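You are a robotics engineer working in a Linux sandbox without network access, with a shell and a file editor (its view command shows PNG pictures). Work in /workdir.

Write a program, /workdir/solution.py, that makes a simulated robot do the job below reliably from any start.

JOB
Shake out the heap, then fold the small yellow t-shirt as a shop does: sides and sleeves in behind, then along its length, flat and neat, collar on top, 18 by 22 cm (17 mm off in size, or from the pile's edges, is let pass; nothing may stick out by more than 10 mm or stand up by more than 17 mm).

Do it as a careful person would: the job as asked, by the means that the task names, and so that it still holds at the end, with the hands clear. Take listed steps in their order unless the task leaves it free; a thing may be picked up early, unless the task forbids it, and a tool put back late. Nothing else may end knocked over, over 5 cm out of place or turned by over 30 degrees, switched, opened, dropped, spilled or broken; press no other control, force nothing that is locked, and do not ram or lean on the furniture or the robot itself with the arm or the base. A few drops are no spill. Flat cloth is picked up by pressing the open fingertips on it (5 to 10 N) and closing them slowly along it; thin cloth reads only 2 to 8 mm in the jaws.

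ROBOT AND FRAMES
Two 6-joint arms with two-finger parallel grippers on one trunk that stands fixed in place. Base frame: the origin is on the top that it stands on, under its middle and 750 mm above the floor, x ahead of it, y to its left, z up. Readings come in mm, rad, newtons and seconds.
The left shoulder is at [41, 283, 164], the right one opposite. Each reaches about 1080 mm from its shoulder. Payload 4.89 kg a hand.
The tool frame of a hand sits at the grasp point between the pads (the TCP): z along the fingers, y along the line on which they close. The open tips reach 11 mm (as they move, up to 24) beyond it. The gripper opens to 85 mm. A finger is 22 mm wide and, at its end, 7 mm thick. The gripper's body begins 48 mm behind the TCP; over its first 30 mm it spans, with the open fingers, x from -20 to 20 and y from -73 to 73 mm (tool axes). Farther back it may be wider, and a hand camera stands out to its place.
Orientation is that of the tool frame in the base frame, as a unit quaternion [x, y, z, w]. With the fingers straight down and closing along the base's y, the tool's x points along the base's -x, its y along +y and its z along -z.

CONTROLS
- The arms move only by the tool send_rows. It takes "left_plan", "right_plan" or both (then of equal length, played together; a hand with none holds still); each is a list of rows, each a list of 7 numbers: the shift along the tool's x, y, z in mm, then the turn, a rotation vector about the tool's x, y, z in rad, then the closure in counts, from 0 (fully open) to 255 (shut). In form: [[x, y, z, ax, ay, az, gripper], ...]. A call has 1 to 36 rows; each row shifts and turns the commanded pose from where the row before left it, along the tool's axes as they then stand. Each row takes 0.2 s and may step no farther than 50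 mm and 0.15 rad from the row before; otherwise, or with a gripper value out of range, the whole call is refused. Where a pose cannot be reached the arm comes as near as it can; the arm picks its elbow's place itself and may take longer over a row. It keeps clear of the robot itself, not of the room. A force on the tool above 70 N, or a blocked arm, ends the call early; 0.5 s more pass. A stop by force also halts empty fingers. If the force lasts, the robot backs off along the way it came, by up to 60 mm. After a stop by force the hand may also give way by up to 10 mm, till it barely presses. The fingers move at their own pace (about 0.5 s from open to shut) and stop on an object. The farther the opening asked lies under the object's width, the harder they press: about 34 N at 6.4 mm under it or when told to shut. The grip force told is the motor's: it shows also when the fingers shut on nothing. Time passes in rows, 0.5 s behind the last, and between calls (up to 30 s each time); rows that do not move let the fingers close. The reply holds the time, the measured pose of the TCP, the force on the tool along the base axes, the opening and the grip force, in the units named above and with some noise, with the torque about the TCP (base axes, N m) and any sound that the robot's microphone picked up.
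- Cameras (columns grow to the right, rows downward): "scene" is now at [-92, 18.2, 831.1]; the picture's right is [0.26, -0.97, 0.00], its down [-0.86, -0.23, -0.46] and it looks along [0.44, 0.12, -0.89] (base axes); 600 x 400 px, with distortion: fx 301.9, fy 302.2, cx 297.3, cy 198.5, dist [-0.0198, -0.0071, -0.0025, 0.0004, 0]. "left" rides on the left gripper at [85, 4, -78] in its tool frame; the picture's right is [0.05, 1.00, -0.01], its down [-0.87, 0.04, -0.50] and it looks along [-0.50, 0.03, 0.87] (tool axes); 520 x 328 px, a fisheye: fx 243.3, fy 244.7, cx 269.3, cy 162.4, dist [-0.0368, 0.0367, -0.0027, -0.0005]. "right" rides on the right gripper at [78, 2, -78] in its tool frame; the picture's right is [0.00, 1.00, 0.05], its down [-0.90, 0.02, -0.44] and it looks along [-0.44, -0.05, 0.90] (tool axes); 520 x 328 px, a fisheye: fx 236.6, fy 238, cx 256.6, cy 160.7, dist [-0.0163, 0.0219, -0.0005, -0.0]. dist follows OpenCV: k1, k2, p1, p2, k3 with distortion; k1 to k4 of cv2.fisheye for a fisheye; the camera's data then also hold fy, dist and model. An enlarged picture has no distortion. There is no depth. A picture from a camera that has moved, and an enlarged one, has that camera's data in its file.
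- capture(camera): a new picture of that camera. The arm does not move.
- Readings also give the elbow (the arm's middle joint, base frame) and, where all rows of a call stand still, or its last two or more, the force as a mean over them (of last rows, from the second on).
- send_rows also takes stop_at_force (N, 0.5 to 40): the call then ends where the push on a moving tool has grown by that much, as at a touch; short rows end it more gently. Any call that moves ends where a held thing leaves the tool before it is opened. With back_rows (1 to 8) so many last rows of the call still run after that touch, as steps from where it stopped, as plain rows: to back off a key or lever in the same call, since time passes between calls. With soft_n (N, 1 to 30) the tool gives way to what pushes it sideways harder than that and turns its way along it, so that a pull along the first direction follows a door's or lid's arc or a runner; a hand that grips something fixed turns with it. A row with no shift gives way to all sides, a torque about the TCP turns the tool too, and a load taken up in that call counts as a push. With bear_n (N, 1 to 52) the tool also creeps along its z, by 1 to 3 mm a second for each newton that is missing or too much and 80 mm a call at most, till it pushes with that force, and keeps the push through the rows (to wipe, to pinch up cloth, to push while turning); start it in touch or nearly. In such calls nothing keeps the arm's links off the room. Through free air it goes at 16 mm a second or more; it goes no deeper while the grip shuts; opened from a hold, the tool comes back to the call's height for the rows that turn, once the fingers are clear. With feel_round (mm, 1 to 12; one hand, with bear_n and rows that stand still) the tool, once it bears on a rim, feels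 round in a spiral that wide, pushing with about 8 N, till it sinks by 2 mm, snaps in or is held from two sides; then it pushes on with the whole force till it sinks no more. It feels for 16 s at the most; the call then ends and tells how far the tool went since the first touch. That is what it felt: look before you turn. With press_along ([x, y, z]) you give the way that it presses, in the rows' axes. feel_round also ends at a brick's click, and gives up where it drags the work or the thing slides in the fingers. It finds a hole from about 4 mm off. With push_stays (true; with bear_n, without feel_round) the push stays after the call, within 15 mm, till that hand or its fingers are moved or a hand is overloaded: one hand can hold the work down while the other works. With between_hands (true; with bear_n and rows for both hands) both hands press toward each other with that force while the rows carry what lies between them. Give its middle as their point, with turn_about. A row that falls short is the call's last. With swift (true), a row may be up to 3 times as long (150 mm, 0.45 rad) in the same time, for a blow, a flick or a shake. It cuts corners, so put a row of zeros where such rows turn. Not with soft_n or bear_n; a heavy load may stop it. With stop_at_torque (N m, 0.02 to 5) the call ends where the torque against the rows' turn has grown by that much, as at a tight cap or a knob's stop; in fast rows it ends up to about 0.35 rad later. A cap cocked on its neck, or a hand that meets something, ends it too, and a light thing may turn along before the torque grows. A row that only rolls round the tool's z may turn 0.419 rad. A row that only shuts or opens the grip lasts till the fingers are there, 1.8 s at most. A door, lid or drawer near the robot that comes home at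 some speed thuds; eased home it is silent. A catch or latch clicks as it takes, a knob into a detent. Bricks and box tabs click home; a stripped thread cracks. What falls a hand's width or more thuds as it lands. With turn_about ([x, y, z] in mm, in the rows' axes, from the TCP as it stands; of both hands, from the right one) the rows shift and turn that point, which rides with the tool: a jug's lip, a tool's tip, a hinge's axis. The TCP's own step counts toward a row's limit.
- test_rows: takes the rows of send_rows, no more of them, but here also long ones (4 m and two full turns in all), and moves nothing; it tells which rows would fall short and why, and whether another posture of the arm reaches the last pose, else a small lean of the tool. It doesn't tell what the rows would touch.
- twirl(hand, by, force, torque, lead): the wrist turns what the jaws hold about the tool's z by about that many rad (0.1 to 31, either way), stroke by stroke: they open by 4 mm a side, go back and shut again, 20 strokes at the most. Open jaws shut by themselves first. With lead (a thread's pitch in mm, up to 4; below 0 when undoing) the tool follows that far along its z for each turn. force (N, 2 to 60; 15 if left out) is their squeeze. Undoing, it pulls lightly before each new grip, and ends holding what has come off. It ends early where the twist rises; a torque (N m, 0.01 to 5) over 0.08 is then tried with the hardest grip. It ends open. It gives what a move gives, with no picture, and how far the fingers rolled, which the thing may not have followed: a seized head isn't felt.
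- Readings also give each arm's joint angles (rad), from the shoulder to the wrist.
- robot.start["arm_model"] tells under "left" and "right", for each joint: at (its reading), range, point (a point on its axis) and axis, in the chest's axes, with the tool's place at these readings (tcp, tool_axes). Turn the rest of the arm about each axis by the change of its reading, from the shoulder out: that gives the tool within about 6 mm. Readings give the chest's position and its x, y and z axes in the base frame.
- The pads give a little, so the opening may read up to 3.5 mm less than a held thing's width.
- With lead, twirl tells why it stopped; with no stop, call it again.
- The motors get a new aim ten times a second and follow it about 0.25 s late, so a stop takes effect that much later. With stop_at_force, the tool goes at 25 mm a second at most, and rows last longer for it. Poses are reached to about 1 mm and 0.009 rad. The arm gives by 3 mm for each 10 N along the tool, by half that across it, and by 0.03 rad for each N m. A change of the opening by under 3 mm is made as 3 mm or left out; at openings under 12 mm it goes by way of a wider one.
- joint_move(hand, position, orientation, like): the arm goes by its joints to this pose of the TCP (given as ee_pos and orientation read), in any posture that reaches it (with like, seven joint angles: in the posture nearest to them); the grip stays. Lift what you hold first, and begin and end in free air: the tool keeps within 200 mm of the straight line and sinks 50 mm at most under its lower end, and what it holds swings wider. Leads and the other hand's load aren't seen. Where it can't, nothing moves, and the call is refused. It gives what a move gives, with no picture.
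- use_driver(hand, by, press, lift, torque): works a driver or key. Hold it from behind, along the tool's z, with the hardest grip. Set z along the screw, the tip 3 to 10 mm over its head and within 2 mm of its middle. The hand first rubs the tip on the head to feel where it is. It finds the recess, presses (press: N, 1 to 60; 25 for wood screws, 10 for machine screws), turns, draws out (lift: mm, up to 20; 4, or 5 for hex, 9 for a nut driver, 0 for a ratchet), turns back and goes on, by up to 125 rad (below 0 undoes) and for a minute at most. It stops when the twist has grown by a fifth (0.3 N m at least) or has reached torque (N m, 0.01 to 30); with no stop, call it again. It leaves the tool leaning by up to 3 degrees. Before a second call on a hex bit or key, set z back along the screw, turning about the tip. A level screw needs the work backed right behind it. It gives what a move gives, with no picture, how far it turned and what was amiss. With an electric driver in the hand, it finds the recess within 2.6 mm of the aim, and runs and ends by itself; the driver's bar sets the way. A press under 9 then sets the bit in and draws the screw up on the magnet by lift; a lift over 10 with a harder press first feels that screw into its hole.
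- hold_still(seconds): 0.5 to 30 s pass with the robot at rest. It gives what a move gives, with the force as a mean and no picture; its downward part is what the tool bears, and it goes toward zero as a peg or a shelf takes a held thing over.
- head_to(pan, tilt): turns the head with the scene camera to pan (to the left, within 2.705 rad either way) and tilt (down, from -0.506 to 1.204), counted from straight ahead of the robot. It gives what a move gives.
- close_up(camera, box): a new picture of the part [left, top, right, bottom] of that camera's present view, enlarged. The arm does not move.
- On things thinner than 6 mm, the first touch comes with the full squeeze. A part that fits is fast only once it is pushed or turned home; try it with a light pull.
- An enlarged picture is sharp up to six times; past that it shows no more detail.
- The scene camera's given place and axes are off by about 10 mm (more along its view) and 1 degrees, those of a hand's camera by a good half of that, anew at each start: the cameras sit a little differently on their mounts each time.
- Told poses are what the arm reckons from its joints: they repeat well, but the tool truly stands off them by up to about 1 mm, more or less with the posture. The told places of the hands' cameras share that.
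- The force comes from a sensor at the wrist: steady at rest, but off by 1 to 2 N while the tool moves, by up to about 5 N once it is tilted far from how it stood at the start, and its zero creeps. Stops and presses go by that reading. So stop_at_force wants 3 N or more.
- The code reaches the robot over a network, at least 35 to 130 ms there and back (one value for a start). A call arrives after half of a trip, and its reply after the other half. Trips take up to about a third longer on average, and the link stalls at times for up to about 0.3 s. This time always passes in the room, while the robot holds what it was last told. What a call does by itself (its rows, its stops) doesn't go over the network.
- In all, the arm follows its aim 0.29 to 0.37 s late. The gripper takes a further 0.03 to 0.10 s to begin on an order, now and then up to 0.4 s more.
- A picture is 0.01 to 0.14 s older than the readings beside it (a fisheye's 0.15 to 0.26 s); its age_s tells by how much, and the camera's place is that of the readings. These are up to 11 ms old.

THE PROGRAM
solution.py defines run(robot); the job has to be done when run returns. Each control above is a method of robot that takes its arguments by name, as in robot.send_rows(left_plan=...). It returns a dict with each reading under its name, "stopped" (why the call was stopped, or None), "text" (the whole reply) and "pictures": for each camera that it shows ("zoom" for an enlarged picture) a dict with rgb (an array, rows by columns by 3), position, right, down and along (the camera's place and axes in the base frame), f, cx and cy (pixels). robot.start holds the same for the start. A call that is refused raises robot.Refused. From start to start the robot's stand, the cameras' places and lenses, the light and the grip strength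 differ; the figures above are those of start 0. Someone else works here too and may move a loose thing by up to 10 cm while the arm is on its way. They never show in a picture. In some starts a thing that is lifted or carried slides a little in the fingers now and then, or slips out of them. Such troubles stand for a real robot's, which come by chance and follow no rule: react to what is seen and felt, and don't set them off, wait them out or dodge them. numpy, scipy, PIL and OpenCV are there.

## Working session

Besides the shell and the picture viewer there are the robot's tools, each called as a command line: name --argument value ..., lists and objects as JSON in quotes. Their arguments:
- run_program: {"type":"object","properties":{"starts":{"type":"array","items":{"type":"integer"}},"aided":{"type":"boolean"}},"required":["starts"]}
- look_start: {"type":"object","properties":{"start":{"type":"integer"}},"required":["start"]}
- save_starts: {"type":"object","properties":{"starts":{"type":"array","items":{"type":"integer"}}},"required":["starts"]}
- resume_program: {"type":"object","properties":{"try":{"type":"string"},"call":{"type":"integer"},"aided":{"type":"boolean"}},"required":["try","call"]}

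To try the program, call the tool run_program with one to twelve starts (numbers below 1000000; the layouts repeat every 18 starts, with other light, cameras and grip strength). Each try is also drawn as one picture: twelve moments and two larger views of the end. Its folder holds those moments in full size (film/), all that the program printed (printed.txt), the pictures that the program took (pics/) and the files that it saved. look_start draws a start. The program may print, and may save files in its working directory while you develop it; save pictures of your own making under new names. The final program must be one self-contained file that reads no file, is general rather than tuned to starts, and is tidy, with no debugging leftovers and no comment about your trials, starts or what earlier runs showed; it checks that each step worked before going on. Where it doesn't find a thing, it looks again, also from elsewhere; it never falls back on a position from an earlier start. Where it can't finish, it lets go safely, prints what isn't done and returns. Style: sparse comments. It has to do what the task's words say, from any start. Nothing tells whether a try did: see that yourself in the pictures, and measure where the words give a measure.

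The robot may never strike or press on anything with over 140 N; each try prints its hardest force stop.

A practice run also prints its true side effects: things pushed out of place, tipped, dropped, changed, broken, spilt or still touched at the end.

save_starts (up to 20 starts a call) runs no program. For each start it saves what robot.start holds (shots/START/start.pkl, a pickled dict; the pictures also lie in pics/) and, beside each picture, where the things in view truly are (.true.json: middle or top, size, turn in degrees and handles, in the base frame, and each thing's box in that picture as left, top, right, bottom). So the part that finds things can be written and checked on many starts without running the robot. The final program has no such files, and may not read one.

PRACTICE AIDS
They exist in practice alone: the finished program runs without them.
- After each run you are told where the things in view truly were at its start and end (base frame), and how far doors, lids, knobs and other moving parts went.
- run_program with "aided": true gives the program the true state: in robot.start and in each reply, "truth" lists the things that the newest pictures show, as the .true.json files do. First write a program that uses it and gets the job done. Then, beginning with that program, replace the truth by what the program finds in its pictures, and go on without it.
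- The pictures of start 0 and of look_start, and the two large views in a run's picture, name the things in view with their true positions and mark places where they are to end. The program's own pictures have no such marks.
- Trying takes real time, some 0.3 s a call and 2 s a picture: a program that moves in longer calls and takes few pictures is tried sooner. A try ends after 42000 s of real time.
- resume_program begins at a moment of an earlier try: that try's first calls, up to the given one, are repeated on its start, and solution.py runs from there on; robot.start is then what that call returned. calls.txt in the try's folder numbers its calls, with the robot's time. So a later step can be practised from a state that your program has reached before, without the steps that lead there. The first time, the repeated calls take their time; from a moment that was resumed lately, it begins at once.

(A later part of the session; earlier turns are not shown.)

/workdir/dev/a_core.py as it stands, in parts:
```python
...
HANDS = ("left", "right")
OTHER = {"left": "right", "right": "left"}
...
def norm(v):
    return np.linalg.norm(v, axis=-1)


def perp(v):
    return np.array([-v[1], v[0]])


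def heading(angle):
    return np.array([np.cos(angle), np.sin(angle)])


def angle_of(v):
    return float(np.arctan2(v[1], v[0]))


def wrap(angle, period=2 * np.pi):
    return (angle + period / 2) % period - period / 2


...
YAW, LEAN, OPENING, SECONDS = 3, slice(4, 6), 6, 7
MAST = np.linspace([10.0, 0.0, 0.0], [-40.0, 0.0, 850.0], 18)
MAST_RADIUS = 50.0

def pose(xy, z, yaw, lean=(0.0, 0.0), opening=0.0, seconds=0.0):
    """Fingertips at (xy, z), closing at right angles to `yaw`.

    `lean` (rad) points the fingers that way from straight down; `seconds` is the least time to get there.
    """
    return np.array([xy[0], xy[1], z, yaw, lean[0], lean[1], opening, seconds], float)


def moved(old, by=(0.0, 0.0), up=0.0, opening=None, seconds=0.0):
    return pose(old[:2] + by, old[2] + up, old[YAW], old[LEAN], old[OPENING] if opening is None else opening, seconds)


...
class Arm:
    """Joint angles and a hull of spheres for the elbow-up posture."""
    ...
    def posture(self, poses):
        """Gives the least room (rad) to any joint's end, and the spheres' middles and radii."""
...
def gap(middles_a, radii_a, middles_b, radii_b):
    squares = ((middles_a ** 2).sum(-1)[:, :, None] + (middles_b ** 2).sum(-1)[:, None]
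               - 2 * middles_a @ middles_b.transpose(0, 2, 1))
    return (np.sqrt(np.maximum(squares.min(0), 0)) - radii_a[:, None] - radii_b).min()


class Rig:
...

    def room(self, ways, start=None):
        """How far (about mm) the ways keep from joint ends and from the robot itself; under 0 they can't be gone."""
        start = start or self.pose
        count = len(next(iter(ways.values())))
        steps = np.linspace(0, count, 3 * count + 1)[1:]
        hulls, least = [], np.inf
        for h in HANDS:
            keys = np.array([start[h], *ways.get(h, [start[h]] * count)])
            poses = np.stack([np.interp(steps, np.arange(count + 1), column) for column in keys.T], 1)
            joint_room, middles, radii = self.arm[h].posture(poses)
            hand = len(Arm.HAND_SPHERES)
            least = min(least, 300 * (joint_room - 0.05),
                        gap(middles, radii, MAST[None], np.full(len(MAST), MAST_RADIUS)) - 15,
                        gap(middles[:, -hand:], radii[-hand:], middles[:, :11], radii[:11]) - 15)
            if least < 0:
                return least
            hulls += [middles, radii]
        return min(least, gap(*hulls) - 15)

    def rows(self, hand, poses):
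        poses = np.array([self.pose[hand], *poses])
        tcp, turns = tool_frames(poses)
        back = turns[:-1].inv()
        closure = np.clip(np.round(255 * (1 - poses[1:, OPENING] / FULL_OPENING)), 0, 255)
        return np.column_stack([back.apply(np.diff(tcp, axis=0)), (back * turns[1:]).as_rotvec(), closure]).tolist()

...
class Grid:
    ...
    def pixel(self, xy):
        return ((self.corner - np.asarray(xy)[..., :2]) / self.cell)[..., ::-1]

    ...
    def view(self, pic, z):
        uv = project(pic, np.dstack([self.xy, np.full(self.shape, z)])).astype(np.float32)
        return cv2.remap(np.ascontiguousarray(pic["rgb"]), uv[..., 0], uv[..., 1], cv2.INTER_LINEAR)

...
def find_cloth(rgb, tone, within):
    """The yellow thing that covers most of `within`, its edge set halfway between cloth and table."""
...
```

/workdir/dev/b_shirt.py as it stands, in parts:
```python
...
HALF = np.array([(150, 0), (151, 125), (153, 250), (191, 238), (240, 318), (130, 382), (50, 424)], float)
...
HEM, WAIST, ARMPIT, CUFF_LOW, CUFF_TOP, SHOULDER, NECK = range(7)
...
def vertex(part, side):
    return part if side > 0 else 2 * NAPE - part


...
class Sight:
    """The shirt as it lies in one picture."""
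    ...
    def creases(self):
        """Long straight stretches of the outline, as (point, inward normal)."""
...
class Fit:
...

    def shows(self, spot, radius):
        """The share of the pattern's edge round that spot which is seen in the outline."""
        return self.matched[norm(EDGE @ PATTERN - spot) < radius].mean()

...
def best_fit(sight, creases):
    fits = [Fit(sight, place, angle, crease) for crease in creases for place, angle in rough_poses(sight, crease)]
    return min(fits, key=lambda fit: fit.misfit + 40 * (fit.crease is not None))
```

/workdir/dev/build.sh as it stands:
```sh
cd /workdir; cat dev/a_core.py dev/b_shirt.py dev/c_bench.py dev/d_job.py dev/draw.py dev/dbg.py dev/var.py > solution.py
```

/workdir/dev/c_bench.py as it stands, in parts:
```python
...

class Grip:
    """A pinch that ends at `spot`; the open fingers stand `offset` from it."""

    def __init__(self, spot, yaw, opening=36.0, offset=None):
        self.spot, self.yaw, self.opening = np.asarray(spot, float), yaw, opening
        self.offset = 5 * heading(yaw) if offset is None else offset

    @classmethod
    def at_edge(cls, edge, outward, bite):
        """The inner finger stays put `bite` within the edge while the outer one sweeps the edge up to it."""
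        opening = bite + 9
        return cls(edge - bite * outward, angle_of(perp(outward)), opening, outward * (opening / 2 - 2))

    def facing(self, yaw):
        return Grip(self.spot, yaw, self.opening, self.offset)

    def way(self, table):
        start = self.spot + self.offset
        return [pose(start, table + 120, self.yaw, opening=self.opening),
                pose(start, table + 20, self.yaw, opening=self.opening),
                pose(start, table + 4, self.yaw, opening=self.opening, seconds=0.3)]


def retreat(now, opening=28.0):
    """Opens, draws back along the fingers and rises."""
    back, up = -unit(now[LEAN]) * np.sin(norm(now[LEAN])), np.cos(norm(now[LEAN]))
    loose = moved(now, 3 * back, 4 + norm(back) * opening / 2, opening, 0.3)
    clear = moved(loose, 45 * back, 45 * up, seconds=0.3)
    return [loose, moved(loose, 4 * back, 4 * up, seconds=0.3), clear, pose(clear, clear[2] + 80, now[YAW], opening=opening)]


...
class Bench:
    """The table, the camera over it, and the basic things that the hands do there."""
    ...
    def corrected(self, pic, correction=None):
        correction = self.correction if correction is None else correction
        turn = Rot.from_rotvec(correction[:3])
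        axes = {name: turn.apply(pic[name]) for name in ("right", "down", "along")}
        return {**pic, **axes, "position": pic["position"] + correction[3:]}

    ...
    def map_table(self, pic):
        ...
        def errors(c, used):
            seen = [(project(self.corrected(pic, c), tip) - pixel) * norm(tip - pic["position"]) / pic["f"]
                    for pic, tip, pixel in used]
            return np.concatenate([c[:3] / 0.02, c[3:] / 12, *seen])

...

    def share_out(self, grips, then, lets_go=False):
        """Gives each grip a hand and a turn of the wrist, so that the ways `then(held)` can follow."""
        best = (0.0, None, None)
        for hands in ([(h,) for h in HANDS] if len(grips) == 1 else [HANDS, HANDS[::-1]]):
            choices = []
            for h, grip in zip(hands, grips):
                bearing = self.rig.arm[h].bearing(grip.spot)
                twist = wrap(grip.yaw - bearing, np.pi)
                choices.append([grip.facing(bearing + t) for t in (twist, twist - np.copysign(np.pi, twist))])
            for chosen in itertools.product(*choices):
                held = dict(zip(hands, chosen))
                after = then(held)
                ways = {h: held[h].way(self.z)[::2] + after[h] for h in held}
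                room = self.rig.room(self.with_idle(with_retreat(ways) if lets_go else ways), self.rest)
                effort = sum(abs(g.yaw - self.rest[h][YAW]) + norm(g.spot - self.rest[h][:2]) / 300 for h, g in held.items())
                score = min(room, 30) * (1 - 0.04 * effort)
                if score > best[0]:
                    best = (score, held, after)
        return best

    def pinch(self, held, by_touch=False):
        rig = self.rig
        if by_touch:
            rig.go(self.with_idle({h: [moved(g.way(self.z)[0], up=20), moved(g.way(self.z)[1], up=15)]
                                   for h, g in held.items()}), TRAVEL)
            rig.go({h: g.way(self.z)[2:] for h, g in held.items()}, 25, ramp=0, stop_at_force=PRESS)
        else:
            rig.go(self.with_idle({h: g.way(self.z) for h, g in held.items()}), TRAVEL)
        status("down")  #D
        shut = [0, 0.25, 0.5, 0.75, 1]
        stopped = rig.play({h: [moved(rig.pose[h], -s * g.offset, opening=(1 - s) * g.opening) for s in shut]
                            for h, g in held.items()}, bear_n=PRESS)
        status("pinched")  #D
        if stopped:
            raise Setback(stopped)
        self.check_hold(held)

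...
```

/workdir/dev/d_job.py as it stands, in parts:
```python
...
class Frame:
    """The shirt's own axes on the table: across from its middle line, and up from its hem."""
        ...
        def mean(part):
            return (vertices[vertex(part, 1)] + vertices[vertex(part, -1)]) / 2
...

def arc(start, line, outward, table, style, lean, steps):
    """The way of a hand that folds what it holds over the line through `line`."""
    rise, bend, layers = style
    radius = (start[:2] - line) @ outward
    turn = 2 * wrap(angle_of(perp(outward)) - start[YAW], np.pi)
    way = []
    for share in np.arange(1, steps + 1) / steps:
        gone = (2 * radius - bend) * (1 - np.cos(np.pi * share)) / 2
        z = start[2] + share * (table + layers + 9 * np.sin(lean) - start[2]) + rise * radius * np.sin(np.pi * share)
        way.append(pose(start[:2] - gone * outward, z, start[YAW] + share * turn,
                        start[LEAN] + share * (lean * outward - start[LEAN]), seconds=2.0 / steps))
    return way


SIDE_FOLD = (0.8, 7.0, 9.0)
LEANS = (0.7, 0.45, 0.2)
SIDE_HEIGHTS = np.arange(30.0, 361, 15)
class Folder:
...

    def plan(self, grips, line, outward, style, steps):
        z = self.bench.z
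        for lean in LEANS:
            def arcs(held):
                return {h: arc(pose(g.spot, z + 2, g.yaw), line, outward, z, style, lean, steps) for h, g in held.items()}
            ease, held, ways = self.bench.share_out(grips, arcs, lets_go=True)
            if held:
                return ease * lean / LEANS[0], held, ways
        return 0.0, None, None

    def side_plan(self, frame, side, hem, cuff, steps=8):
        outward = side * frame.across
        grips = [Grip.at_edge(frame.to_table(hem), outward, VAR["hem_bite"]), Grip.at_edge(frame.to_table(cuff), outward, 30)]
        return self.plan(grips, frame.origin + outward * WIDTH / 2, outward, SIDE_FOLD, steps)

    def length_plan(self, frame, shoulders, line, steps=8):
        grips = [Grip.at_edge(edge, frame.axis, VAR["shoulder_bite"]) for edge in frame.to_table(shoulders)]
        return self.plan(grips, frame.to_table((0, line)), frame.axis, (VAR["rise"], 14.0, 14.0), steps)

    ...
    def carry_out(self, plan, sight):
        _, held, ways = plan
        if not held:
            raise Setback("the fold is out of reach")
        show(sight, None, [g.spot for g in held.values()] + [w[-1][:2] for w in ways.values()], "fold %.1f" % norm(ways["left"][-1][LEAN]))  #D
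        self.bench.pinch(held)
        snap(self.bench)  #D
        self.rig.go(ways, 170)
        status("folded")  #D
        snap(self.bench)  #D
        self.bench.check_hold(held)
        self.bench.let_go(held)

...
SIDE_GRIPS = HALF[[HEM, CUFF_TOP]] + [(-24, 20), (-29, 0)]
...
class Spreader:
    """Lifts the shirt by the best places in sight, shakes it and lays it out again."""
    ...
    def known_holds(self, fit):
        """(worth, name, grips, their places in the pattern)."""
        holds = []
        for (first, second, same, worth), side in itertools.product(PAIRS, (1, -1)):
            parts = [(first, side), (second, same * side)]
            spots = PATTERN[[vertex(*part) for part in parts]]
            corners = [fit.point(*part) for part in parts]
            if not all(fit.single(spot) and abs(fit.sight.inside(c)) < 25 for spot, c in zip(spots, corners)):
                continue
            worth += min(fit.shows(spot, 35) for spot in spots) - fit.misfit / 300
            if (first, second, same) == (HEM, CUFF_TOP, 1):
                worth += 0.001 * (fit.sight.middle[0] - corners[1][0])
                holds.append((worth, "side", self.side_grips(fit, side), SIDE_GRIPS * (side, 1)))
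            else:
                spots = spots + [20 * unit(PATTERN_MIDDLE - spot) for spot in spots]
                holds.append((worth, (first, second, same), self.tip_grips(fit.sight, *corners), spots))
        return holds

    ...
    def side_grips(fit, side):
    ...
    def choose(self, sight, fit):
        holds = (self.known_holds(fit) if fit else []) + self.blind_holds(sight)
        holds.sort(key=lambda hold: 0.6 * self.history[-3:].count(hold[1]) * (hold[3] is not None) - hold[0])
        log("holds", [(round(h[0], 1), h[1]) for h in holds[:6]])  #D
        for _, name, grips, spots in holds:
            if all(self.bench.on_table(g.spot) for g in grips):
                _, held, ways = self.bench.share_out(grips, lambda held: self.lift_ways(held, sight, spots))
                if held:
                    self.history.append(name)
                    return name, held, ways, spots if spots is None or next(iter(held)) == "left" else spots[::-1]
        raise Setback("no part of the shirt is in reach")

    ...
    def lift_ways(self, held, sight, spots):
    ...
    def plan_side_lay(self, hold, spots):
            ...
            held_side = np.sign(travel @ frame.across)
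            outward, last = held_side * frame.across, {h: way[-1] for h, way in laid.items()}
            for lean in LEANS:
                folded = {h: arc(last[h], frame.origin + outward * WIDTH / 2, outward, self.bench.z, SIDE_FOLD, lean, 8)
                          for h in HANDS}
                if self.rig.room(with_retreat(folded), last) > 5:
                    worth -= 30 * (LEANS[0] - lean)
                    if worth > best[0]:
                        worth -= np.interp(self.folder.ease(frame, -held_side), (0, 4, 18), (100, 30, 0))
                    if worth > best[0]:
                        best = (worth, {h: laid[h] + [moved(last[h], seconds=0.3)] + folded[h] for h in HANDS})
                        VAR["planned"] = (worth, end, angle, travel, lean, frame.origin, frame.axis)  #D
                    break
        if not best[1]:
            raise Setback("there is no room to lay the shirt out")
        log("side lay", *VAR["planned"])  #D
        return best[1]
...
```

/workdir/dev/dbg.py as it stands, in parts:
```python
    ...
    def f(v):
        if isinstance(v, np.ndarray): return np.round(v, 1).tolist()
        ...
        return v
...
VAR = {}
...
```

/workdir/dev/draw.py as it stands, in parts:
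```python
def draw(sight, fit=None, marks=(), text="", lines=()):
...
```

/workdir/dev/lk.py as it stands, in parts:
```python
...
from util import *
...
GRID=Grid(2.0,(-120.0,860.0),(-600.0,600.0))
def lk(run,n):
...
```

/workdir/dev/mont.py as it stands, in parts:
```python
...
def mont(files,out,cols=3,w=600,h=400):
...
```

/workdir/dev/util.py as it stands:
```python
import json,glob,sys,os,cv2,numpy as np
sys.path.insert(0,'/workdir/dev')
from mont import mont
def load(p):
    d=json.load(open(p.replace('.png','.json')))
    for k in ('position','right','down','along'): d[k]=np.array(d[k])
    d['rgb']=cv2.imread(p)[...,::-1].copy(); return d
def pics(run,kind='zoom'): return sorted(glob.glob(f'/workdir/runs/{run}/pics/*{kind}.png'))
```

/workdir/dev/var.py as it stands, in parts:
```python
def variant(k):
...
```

View /workdir/m1.png

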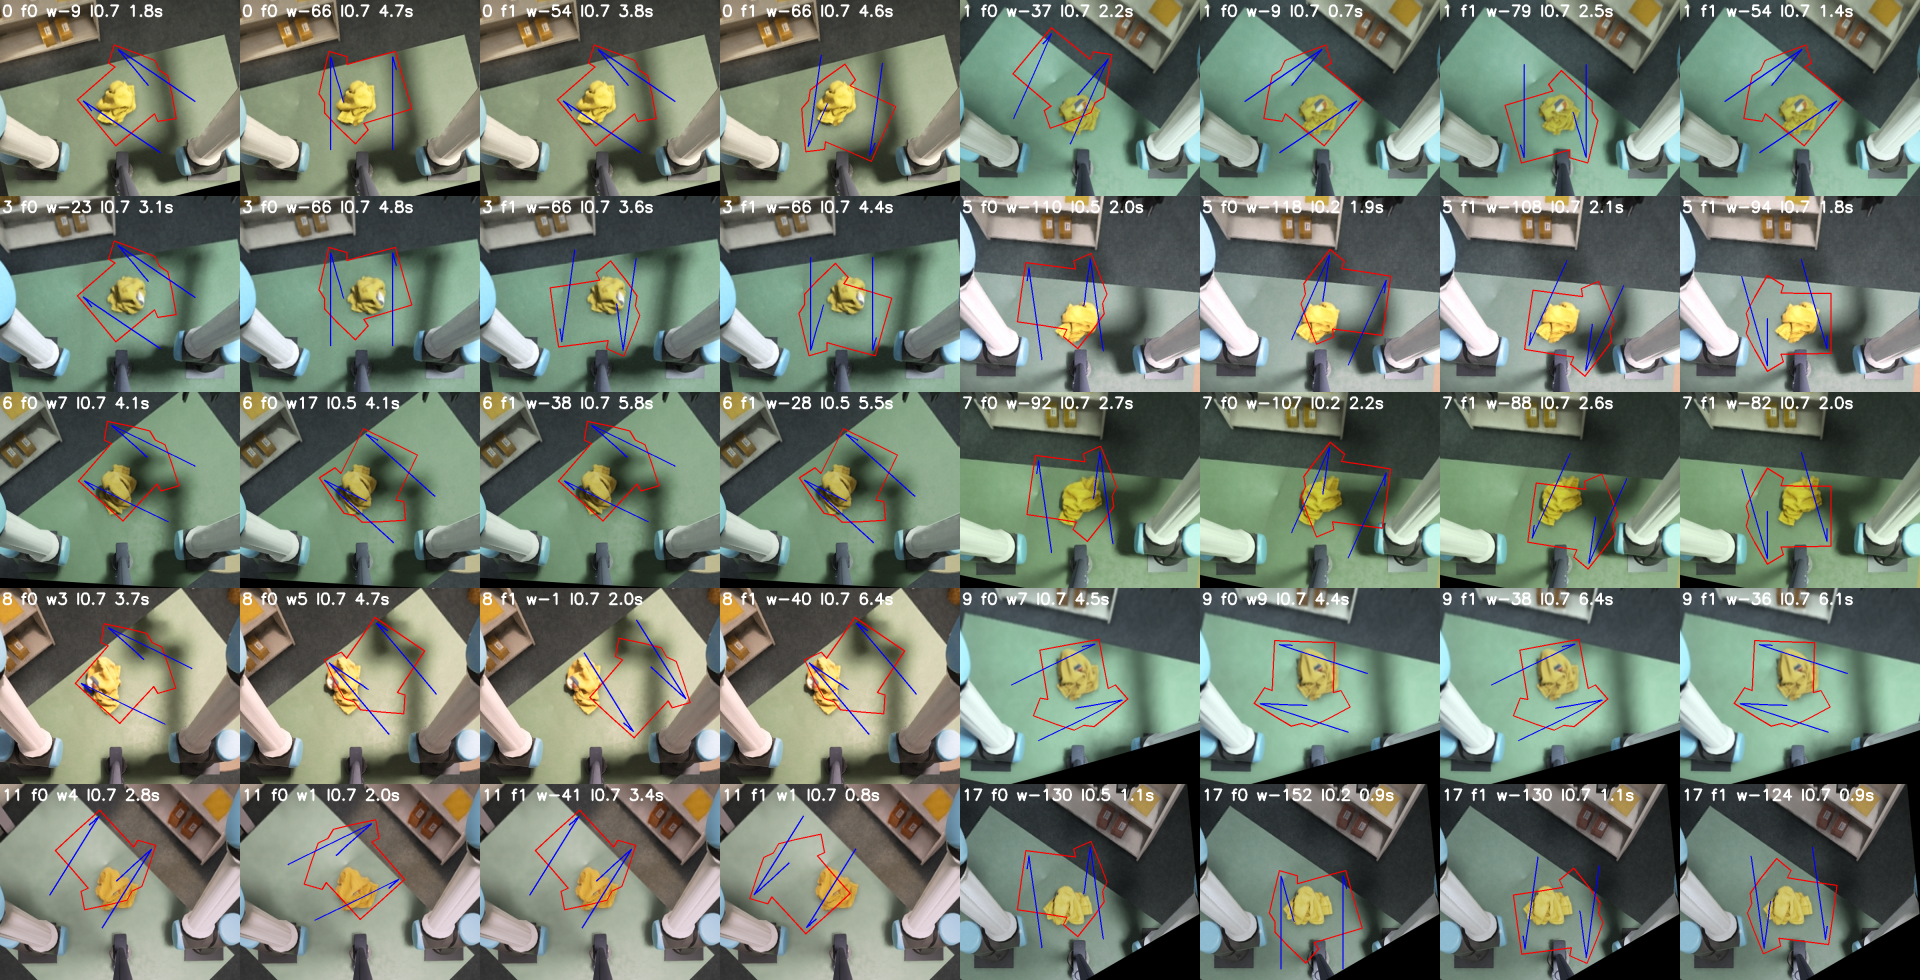

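```bash
cd /workdir; cat > /tmp/a.py <<'E'
exec(open('/workdir/dev/lk.py').read())
class R: pass
VAR.update(variant(0))
r=R(); r.start=pickle.load(open(f'/workdir/shots/0/start.pkl','rb')); b=Bench(r); b.z=-5; f=Folder(b)
print('axis deg     ',' '.join('%8d'%a for a in range(0,181,20)))
for mid in ((200,0),(260,0),(320,0),(400,0),(480,0),(320,100),(320,-100),(420,150),(420,-150)):
    out=[]
    for a in np.radians(range(0,181,20)):
        F=Frame(np.array(mid)-212*heading(a),heading(a))
        out.append('%2d/%2d/%2d'%(*[f.side_plan(F,s,(HALF[HEM]+(0,16))*(s,1),HALF[CUFF_TOP]*(s,1),2)[0] for s in (1,-1)],f.length_plan(F,[(68,412),(-68,412)],208,2)[0]))
    print('%-13s'%str(mid),' '.join(out))
# picture of the hull
im=np.full((500,1800,3),255,np.uint8)
for k,(y,lean) in enumerate(((190,0),(0,.35),(-170,.7))):
  for h,x,yaw in (('left',388,np.pi),('right',252,0)):
    room,m,rad=b.rig.arm[h].posture(pose((x,y),0,yaw-2*np.pi*(yaw>3),(0,lean))[None]); print(h,room)
    for p,q in zip(m[0],rad): cv2.circle(im,tuple((GRID.pixel(p)+(600*k,0)).astype(int).tolist()),int(q/2),(255,0,0) if h=='left' else (0,0,255),1)
cv2.imwrite('m1.png',im)
E
python3 /tmp/a.py
```

```text
axis deg             0       20       40       60       80      100      120      140      160      180
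(200, 0)       0/ 0/ 0  0/ 0/ 0  0/ 0/ 0  3/ 0/ 0  1/10/ 0  6/ 0/ 0  0/ 0/ 0  0/ 0/ 0  0/ 0/ 0  0/ 0/ 0
(260, 0)       0/ 0/ 0  0/ 0/ 0  0/ 0/ 0 13/ 0/ 0  0/ 9/ 0  1/ 0/ 0  7/ 0/ 0  2/ 0/ 0  0/ 0/ 0  0/ 0/ 0
(320, 0)       1/ 1/ 0  2/ 0/ 0 12/ 0/ 0 17/ 4/ 0  6/17/ 0 17/ 0/ 0  8/ 0/ 0  7/ 0/ 0  9/ 9/ 0  6/ 6/12
(400, 0)      24/24/ 0 14/ 1/ 4 26/18/ 4 26/26/ 0 26/26/ 0 26/26/ 0 12/11/ 0 17/11/13 22/25/ 9 22/22/25
(480, 0)      25/25/ 5 26/26/ 9 26/26/ 6 26/27/ 0 26/27/ 0 26/27/ 0 26/26/ 0 26/26/ 4 26/25/16 26/26/16
(320, 100)     0/ 0/ 0  8/ 0/ 0  7/ 0/ 0  7/ 0/ 0  7/ 0/ 0  0/11/ 0 17/ 0/ 0 16/ 0/ 0  0/ 0/ 0  0/ 7/ 0
(320, -100)    0/ 0/ 0  0/ 0/ 0  0/ 0/ 0  0/ 0/ 0  2/ 0/ 0  0/ 0/ 0  7/ 0/ 0  1/ 0/ 0  7/ 0/14  7/ 0/ 0
(420, 150)     9/ 0/ 0 16/ 0/16 24/15/ 9 17/ 0/ 2  9/ 0/ 0  9/ 0/ 0 26/26/ 0 25/26/ 0 25/ 7/ 5  0/15/ 9
(420, -150)    0/ 9/ 0  0/ 6/ 0  0/14/ 0  6/ 0/ 0  9/ 0/ 0  1/12/ 0 10/ 0/ 0 13/ 0/ 0  7/ 0/ 7 15/ 0/ 9
left 0.18314181252515338
right 0.6
left 0.569697953431688
right 0.38092182440102684
left 0.5086061548300765
right -0.07552574000354717
```

View /workdir/m1.png

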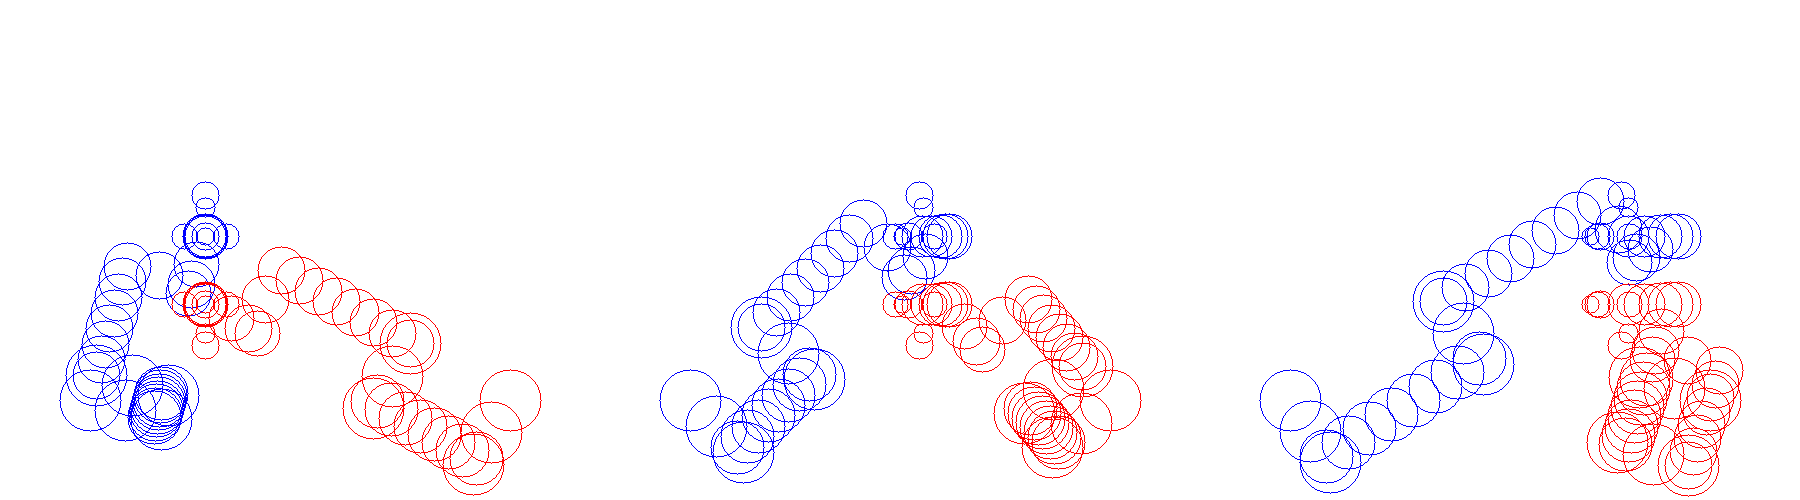

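```bash
cd /workdir; cat > dev/ed.py <<'E'
A,B,C,D=['/workdir/dev/%s.py'%n for n in ('a_core','b_shirt','c_bench','d_job')]
def sub(f,a,b,n=1):
    s=open(f).read(); assert a in s,(f,a); open(f,'w').write(s.replace(a,b,n))
def between(f,a,b,new):
    s=open(f).read(); i=s.index(a); j=s.index(b,i+1) if b else len(s); open(f,'w').write(s[:i]+new+s[j:])
E
python3 - <<'E'
exec(open('/workdir/dev/ed.py').read())
between(A,'    def room(self','    def rows(self','''    def hull(self, hand, keys):
        """The room that one arm has on its way through these poses, and its spheres on that way."""
        steps = np.linspace(0, len(keys) - 1, 3 * len(keys) - 2)[1:]
        poses = np.stack([np.interp(steps, np.arange(len(keys)), column) for column in np.transpose(keys)], 1)
        joint_room, middles, radii = self.arm[hand].posture(poses)
        n = len(Arm.HAND_SPHERES)
        room = 300 * (joint_room - 0.05)
        if room > 0:
            room = min(room, gap(middles, radii, MAST[None], MAST_RADII),
                       gap(middles[:, -n:], radii[-n:], middles[:, :11], radii[:11]))
        return room, middles, radii

    def room(self, ways, start=None):
        """How far (about mm) the ways keep from joint ends and from the robot itself; under 0 they can't be gone."""
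        start = start or self.pose
        count = len(next(iter(ways.values())))
        spheres, least = [], np.inf
        for h in HANDS:
            room, *hull = self.hull(h, [start[h], *ways.get(h, [start[h]] * count)])
            if room < 0:
                return room
            spheres, least = spheres + hull, min(least, room)
        return min(least, gap(*spheres))

''')
sub(A,'MAST_RADIUS = 50.0','MAST_RADII = np.full(len(MAST), 50.0)\nCLEARANCE = 15.0')
sub(A,'- radii_a[:, None] - radii_b).min()','- radii_a[:, None] - radii_b).min() - CLEARANCE')
between(C,'class Grip:','def retreat(','''class Grip:
    """A pinch that ends at `spot`; the open fingers stand `offset` from it, tilted about their closing line."""

    def __init__(self, spot, yaw, opening=36.0, offset=None, tilt=0.0):
        self.spot, self.yaw, self.opening, self.tilt = np.asarray(spot, float), yaw, opening, tilt
        self.offset = 5 * heading(yaw) if offset is None else offset

    @classmethod
    def at_edge(cls, edge, outward, bite):
        """The inner finger stays put `bite` within the edge while the outer one sweeps the edge up to it."""
        opening = bite + 9
        return cls(edge - bite * outward, angle_of(perp(outward)), opening, outward * (opening / 2 - 2))

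    def facing(self, yaw, tilt):
        return Grip(self.spot, yaw, self.opening, self.offset, tilt)

    def shut(self, z):
        return pose(self.spot, z + 11 * abs(np.sin(self.tilt)), self.yaw, self.tilt * heading(self.yaw))

    def way(self, table):
        return [moved(self.shut(table), self.offset, up, self.opening, seconds) for up, seconds in ((120, 0), (20, 0), (4, 0.3))]


''')
between(C,'    def share_out(self','    def pinch(self','''    def share_out(self, grips, then, tilts=(0.0,)):
        """Gives each grip a hand, a turn and a tilt, so that the way `then(hand, grips by hand)` can follow."""
        rig, best = self.rig, (0.0, None, None)
        for hands in ([(h,) for h in HANDS] if len(grips) == 1 else [HANDS, HANDS[::-1]]):
            given, choices = dict(zip(hands, grips)), []
            for h, grip in given.items():
                bearing = rig.arm[h].bearing(grip.spot)
                twist = wrap(grip.yaw - bearing, np.pi)
                choices.append([])
                for turn, tilt in itertools.product((twist, twist - np.copysign(np.pi, twist)), tilts):
                    g = grip.facing(bearing + turn, tilt)
                    after = then(h, {**given, h: g})
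                    keys = [self.rest[h]] + g.way(self.z)[::2] + after
                    room, *spheres = rig.hull(h, keys + retreat(keys[-1])[2:] * bool(keys[-1][2] < 100))
                    effort = 0.03 * abs(g.yaw - self.rest[h][YAW]) + norm(g.spot - self.rest[h][:2]) / 10000 + 2 * tilt ** 2
                    if room > 0:
                        choices[-1].append((room, effort + 0.3 * abs(tilt), spheres, g, after))
                if not choices[-1]:
                    break
            for chosen in itertools.product(*choices):
                rooms, efforts, hulls, held, ways = zip(*chosen)
                if 2 + min(*rooms, 20) / 20 - sum(efforts) <= best[0]:
                    continue
                idle = OTHER[hands[0]]
                other = hulls[1] if len(hulls) == 2 else rig.arm[idle].posture(self.aside[idle][None])[1:]
                room = min(*rooms, gap(*hulls[0], *other))
                ease = 2 + min(room, 20) / 20 - sum(efforts)
                if room > 0 and ease > best[0]:
                    best = (ease, dict(zip(hands, held)), dict(zip(hands, ways)))
        return best

''')
sub(C,'''    loose = moved(now, 3 * back, 4 + norm(back) * opening / 2, opening, 0.3)''','''    loose = moved(now, 3 * back, 4 + abs(back @ perp(heading(now[YAW]))) * opening / 2, opening, 0.3)''')
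between(D,'def arc(start','SIDE_FOLD =','''def arc(start, line, outward, table, style, lean, steps):
    """The way of a hand that folds what it holds over the line through `line`."""
    rise, bend, layers = style
    radius = (start[:2] - line) @ outward
    turn = 2 * wrap(angle_of(perp(outward)) - start[YAW], np.pi)
    end = table + layers + 9 * np.sin(lean) + 11 * np.sin(norm(start[LEAN]))
    way = []
    for share in np.arange(1, steps + 1) / steps:
        gone = (2 * radius - bend) * (1 - np.cos(np.pi * share)) / 2
        z = start[2] + share * (end - start[2]) + rise * radius * np.sin(np.pi * share)
        way.append(pose(start[:2] - gone * outward, z, start[YAW] + share * turn,
                        start[LEAN] + share * lean * outward, seconds=2.0 / steps))
    return way


''')
between(D,'    def plan(self','    def side_plan(','''    def plan(self, grips, line, outward, style, steps):
        z, best = self.bench.z, (0.0, None, None)
        for lean in LEANS:
            loss = 1.5 * (LEANS[0] - lean)
            if best[0] < 2.8 - loss:
                ease, held, ways = self.bench.share_out(
                    grips, lambda h, held: arc(held[h].shut(z + 2), line, outward, z, style, lean, steps), TILTS)
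                if held and ease - loss > best[0]:
                    best = (ease - loss, held, ways)
        return best

''')
sub(D,'LEANS = (0.7, 0.45, 0.2)','LEANS = (0.7, 0.4, 0.1)\nTILTS = (0.0, 0.2, -0.2, 0.4, -0.4)')
sub(D,'lambda held: self.lift_ways(held, sight, spots))','lambda h, held: self.lift_ways(held, sight, spots)[h], TILTS)')
sub(D,'(0, 4, 18), (100, 30, 0)','(0, 1, 2.8), (100, 40, 0)')
sub(D,'''"fold %.1f" % norm(ways["left"][-1][LEAN]))''','''"fold %.1f %s" % (norm(ways["left"][-1][LEAN]), [g.tilt for g in held.values()]))''')
E
sh dev/build.sh; sed -i "s/out.append('%2d\/%2d\/%2d'%(\*\[f.side/out.append('%2d\/%2d\/%2d'%(*[10*f.side/; s/,f.length_plan/,10*f.length_plan/" /tmp/a.py; time python3 /tmp/a.py | head -10;  python3 dev/t2.py 0 1 3 5 6 7 8 9 11 17
```

```text
axis deg             0       20       40       60       80      100      120      140      160      180
(200, 0)       0/ 0/ 0  0/ 0/ 0 15/ 0/ 0 18/ 0/ 0 23/24/ 0 22/ 0/ 0 12/ 0/ 0  6/ 0/ 0  0/ 0/ 0 11/11/ 0
(260, 0)       0/ 0/ 6 17/ 0/ 0 20/ 0/ 0 24/ 0/ 0 26/27/ 0 23/ 0/12 20/ 0/16 20/ 0/ 0  9/19/ 0 24/24/ 0
(320, 0)      24/24/19 23/19/ 0 24/ 0/ 8 25/21/ 9 27/29/ 4 26/ 0/19 24/ 0/18 24/20/17 27/27/ 0 27/27/26
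(400, 0)      29/29/24 27/27/20 29/29/20 29/29/ 7 29/29/ 0 29/29/18 27/27/23 28/27/24 29/28/27 29/29/29
(480, 0)      28/28/26 29/29/24 29/29/23 29/29/ 8 29/29/ 0 29/29/11 29/29/18 29/29/19 29/28/24 29/29/26
(320, 100)    22/20/ 0 22/22/20 23/ 9/16 20/ 0/14 23/24/ 0 27/27/ 0 24/ 0/ 0 24/ 0/ 0 27/23/ 0 16/24/ 0
(320, -100)   20/22/ 0 15/11/ 0 21/17/ 0 24/21/ 0 20/20/ 0 23/ 0/14 23/ 0/14 23/ 0/18 23/ 0/27 24/16/ 0
(420, 150)    24/15/17 25/18/24 29/27/24 24/24/20 23/24/ 0 27/27/ 0 29/29/ 0 28/29/19 28/27/24 24/24/26
(420, -150)   15/24/17  0/23/12  0/24/ 0 24/27/ 0 24/24/ 0 24/26/ 9 25/ 0/18 24/ 0/20 23/ 0/23 24/24/26
real	0m10.154s
user	0m10.291s
sys	0m0.057s
```

View /workdir/m1.png

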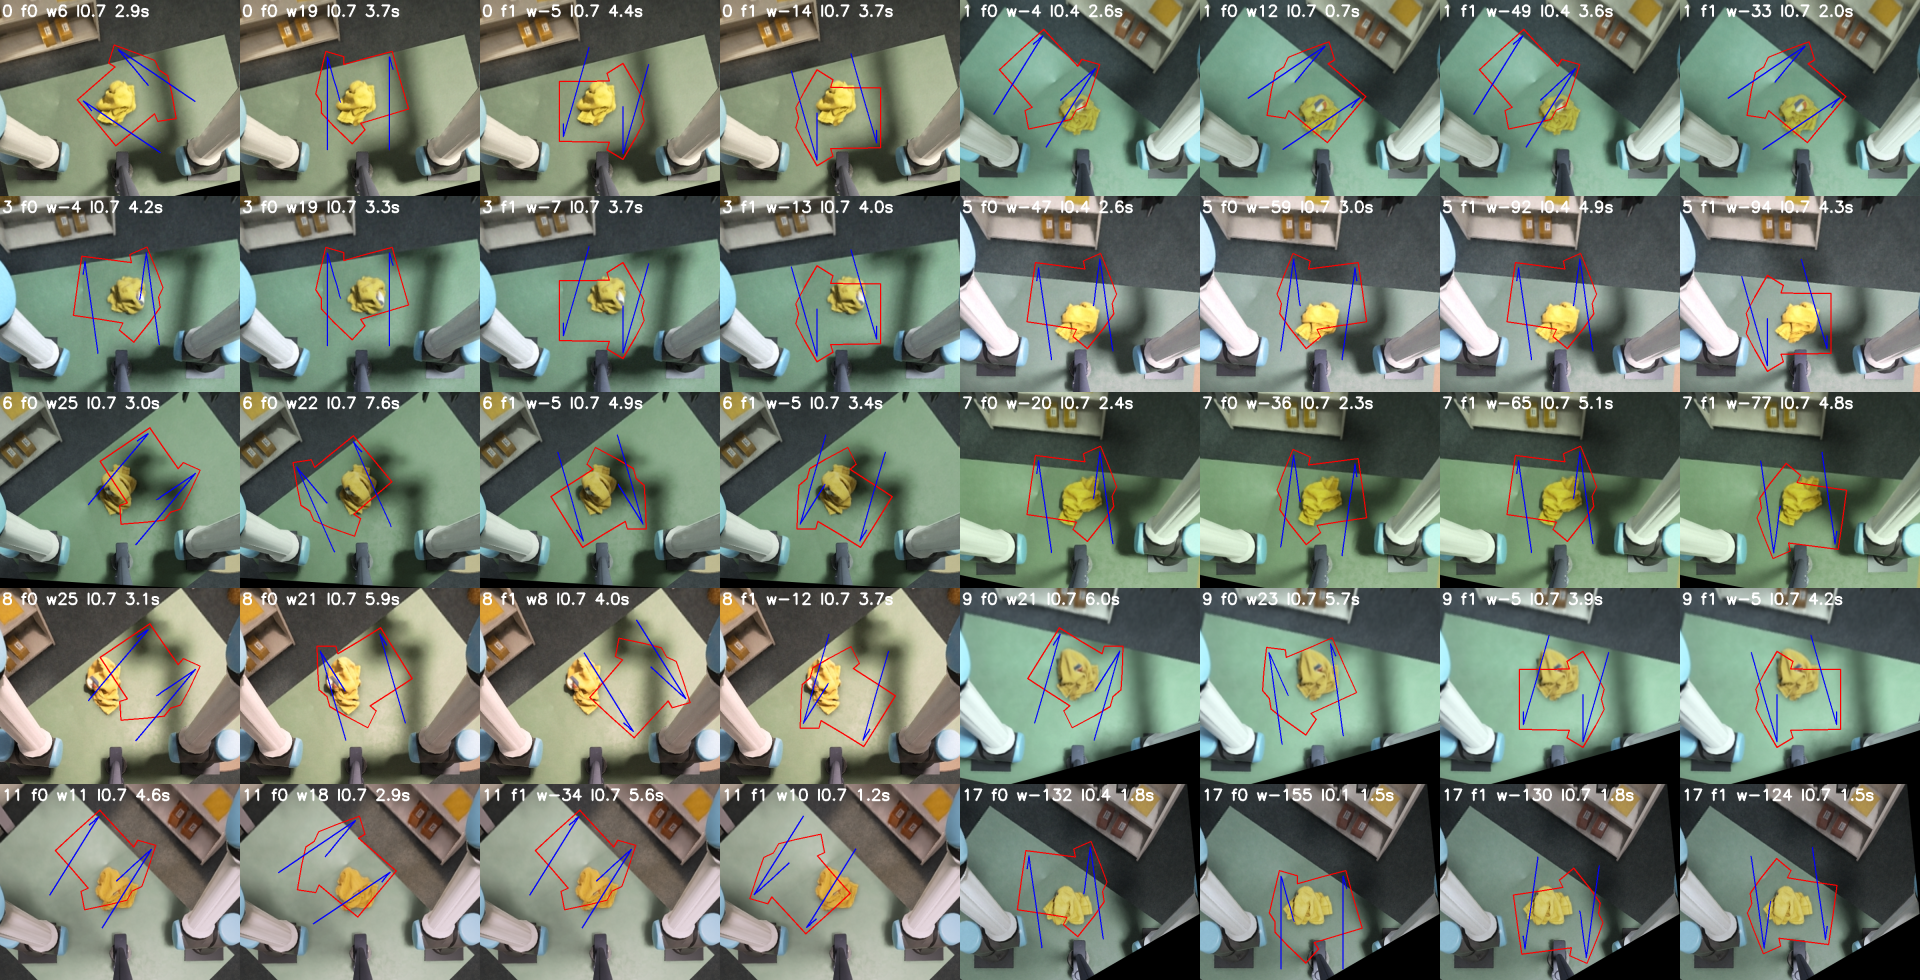

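```bash
cd /workdir; for n in 0 9; do python3 dev/fake.py $n | grep -e Trace -A25 -e 'IK FAIL' | cut -c1-200 | head -40; done; cat > dev/t3.py <<'E'
exec(open('/workdir/dev/lk.py').read())
import os; os.chdir('/tmp')
class R: pass
VAR.update(variant(0)); ims=[]
def log(*a): print(*a)
for arg in sys.argv[1:]:
    run,ns=arg.split(':'); n=int(run.split('start')[1])
    r=R(); r.start=pickle.load(open(f'/workdir/shots/{n%18}/start.pkl','rb')); b=Bench(r); d=lk(run,1); b.z=d['z']; b.correction=d['corr']
    b.camera=b.corrected(load(pics(run,'scene')[1])); b.map_table(b.camera); f=Folder(b)
    for k in ns.split(','):
        d=lk(run,int(k)); rgb=GRID.view(d['pic'],d['z']+3); s=Sight(GRID,rgb,find_cloth(rgb,d['tone'],d['top']))
        fit=best_fit(s,[None]+s.creases()) if s.cover>.48 else None
        name,held,_,_=Spreader(b,f).choose(s,fit)
        ims.append(draw(s,fit,[g.spot for g in held.values()],str(name),[[g.spot,g.spot+4*g.offset] for g in held.values()]))
mont(ims,'/workdir/m1.png',4,450,450)
E
python3 dev/t3.py 009_start0:3,4,5,7 009_start3:2,3 009_start8:3 009_start9:3,4,5
```

```text
holds [(np.float64(3.1), 'side'), (np.float64(1.2), (0, 6, 1)), (np.float64(1.1), (4, 6, -1)), (np.float64(1.1), (0, 6, -1)), (np.float64(1.0), (5, 5, -1)), (np.float64(1.0), (5, 5, -1))]
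holds [(np.float64(3.0), 'side'), (np.float64(2.9), 'side'), (np.float64(1.9), (0, 4, -1)), (np.float64(1.9), (0, 4, -1)), (np.float64(1.7), (4, 4, -1)), (np.float64(1.7), (4, 4, -1))]
holds [(np.float64(3.0), 'side'), (np.float64(2.6), 'side'), (np.float64(1.8), (0, 4, -1)), (np.float64(1.6), (4, 4, -1)), (np.float64(1.6), (4, 4, -1)), (np.float64(1.6), (0, 4, -1))]
holds [(np.float64(3.6), 'side'), (np.float64(1.3), (0, 6, 1)), (np.float64(0.6), 'ends'), (np.float64(0.6), 'ends'), (np.float64(0.6), 'ends'), (np.float64(0.6), 'ends')]
holds [(np.float64(0.1), 'tip'), (np.float64(0.1), 'tip'), (np.float64(0.1), 'tip'), (np.float64(0.1), 'tip'), (np.float64(0.0), 'tip'), (np.float64(0.0), 'tip')]
holds [(np.float64(2.0), (0, 4, -1)), (np.float64(1.4), (0, 6, 1)), (np.float64(1.2), (4, 6, -1)), (np.float64(0.6), 'ends'), (np.float64(0.5), 'ends'), (np.float64(0.5), (5, 5, -1))]
holds [(np.float64(3.5), 'side'), (np.float64(2.2), (0, 4, -1)), (np.float64(2.0), (4, 4, -1)), (np.float64(2.0), (4, 4, -1)), (np.float64(1.6), (0, 6, 1)), (np.float64(1.5), (0, 6, -1))]
holds [(np.float64(3.3), 'side'), (np.float64(0.6), 'ends'), (np.float64(0.6), 'ends'), (np.float64(0.6), 'ends'), (np.float64(0.2), 'tip'), (np.float64(0.2), 'tip')]
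holds [(np.float64(2.8), 'side'), (np.float64(2.8), 'side'), (np.float64(1.7), (0, 4, -1)), (np.float64(1.7), (0, 4, -1)), (np.float64(1.5), (4, 4, -1)), (np.float64(1.5), (4, 4, -1))]
holds [(np.float64(1.7), (0, 0, -1)), (np.float64(1.7), (0, 0, -1)), (np.float64(1.4), (0, 6, -1)), (np.float64(1.4), (0, 6, 1)), (np.float64(0.6), 'ends'), (np.float64(0.6), 'ends')]
```

View /workdir/m1.png

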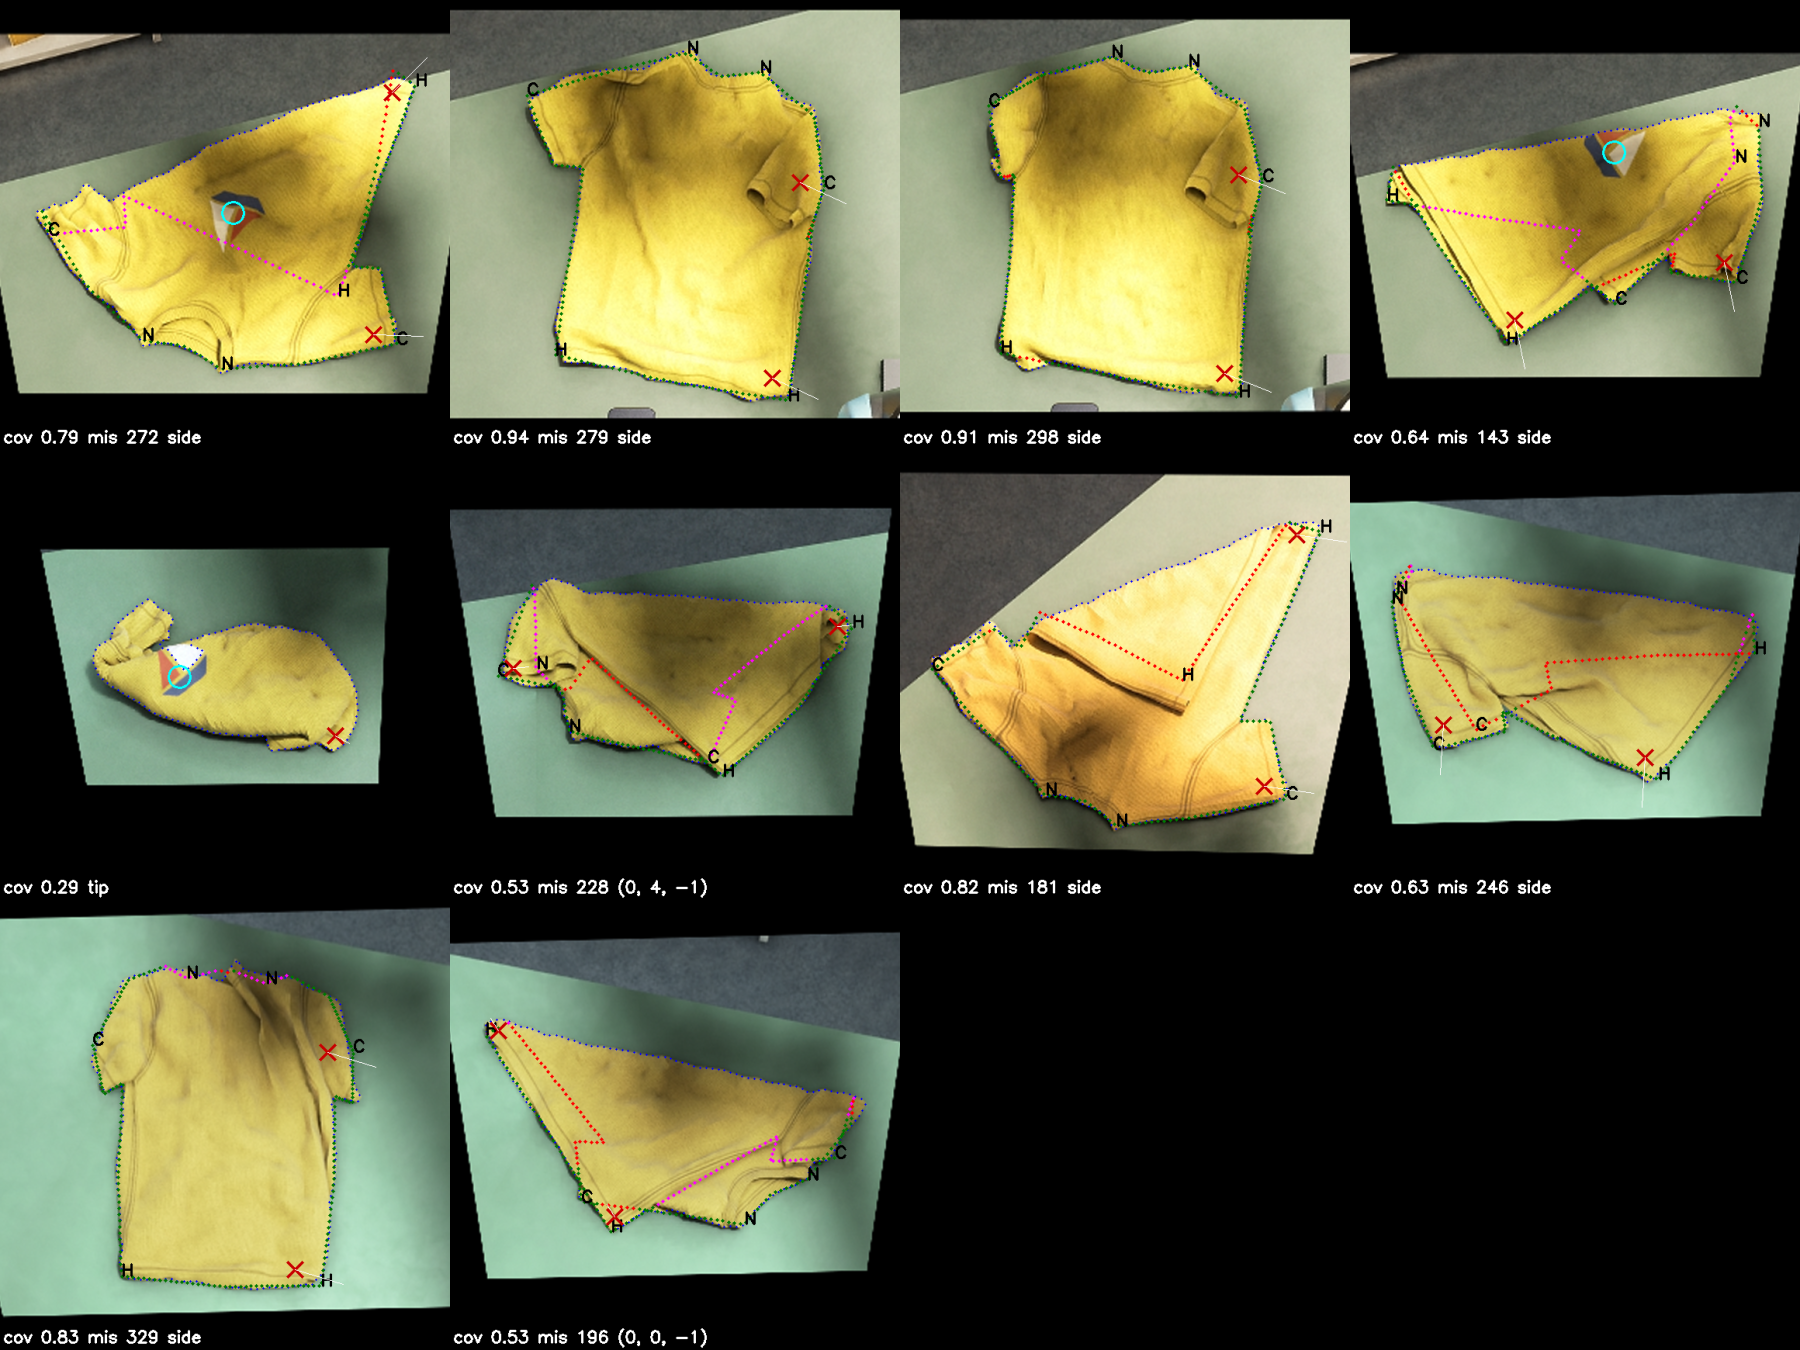

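```bash
cd /workdir; python3 - <<'E'
exec(open('/workdir/dev/ed.py').read())
sub(B,'''    def shows(self''','''    def sleeve_error(self, side):
        """How far the cuff lies from where it would if the sleeve were spread."""
        shift = self.flat - self.rigid
        return norm(shift[vertex(CUFF_TOP, side)] - shift[[vertex(part, side) for part in (ARMPIT, NECK)]].mean(0))

    def shows(self''')
sub(D,'''            if (first, second, same) == (HEM, CUFF_TOP, 1):
                worth += 0.001 * (fit.sight.middle[0] - corners[1][0])
                holds.append((worth, "side", self.side_grips(fit, side), SIDE_GRIPS * (side, 1)))
''','''            errors = [fit.sleeve_error(s) for part, s in parts if part == CUFF_TOP]
            worth -= sum(errors) / 80
            if (first, second, same) == (HEM, CUFF_TOP, 1): log("sleeve", errors[0], corners[1])  #D
            if (first, second, same) == (HEM, CUFF_TOP, 1) and errors[0] < 30:
                holds.append((worth, "side", self.side_grips(fit, side), SIDE_GRIPS * (side, 1)))
''')
E
sh dev/build.sh; python3 dev/t3.py 009_start0:3,4,5,7 009_start8:3 009_start9:3,4 | grep sleeve
```

```text
sleeve 9.153529064754458 [ 268.71688376 -203.67633008]
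sleeve 83.47876290839886 [ 381.48672538 -248.53305211]
sleeve 8.823521756918788 [501.11233192 134.82735993]
sleeve 82.85238850588073 [ 384.80218924 -242.60405376]
sleeve 47.148805675475046 [481.81865393 110.54704069]
sleeve 29.16755723980452 [ 344.95789468 -199.10120102]
sleeve 4.763712803324632 [ 284.25208703 -220.49438609]
sleeve 24.995589997783412 [335.91196404 155.10594399]
sleeve 68.7617190046031 [ 457.22105818 -144.08720735]
sleeve 65.46196728760702 [466.15072441 191.11875844]
```

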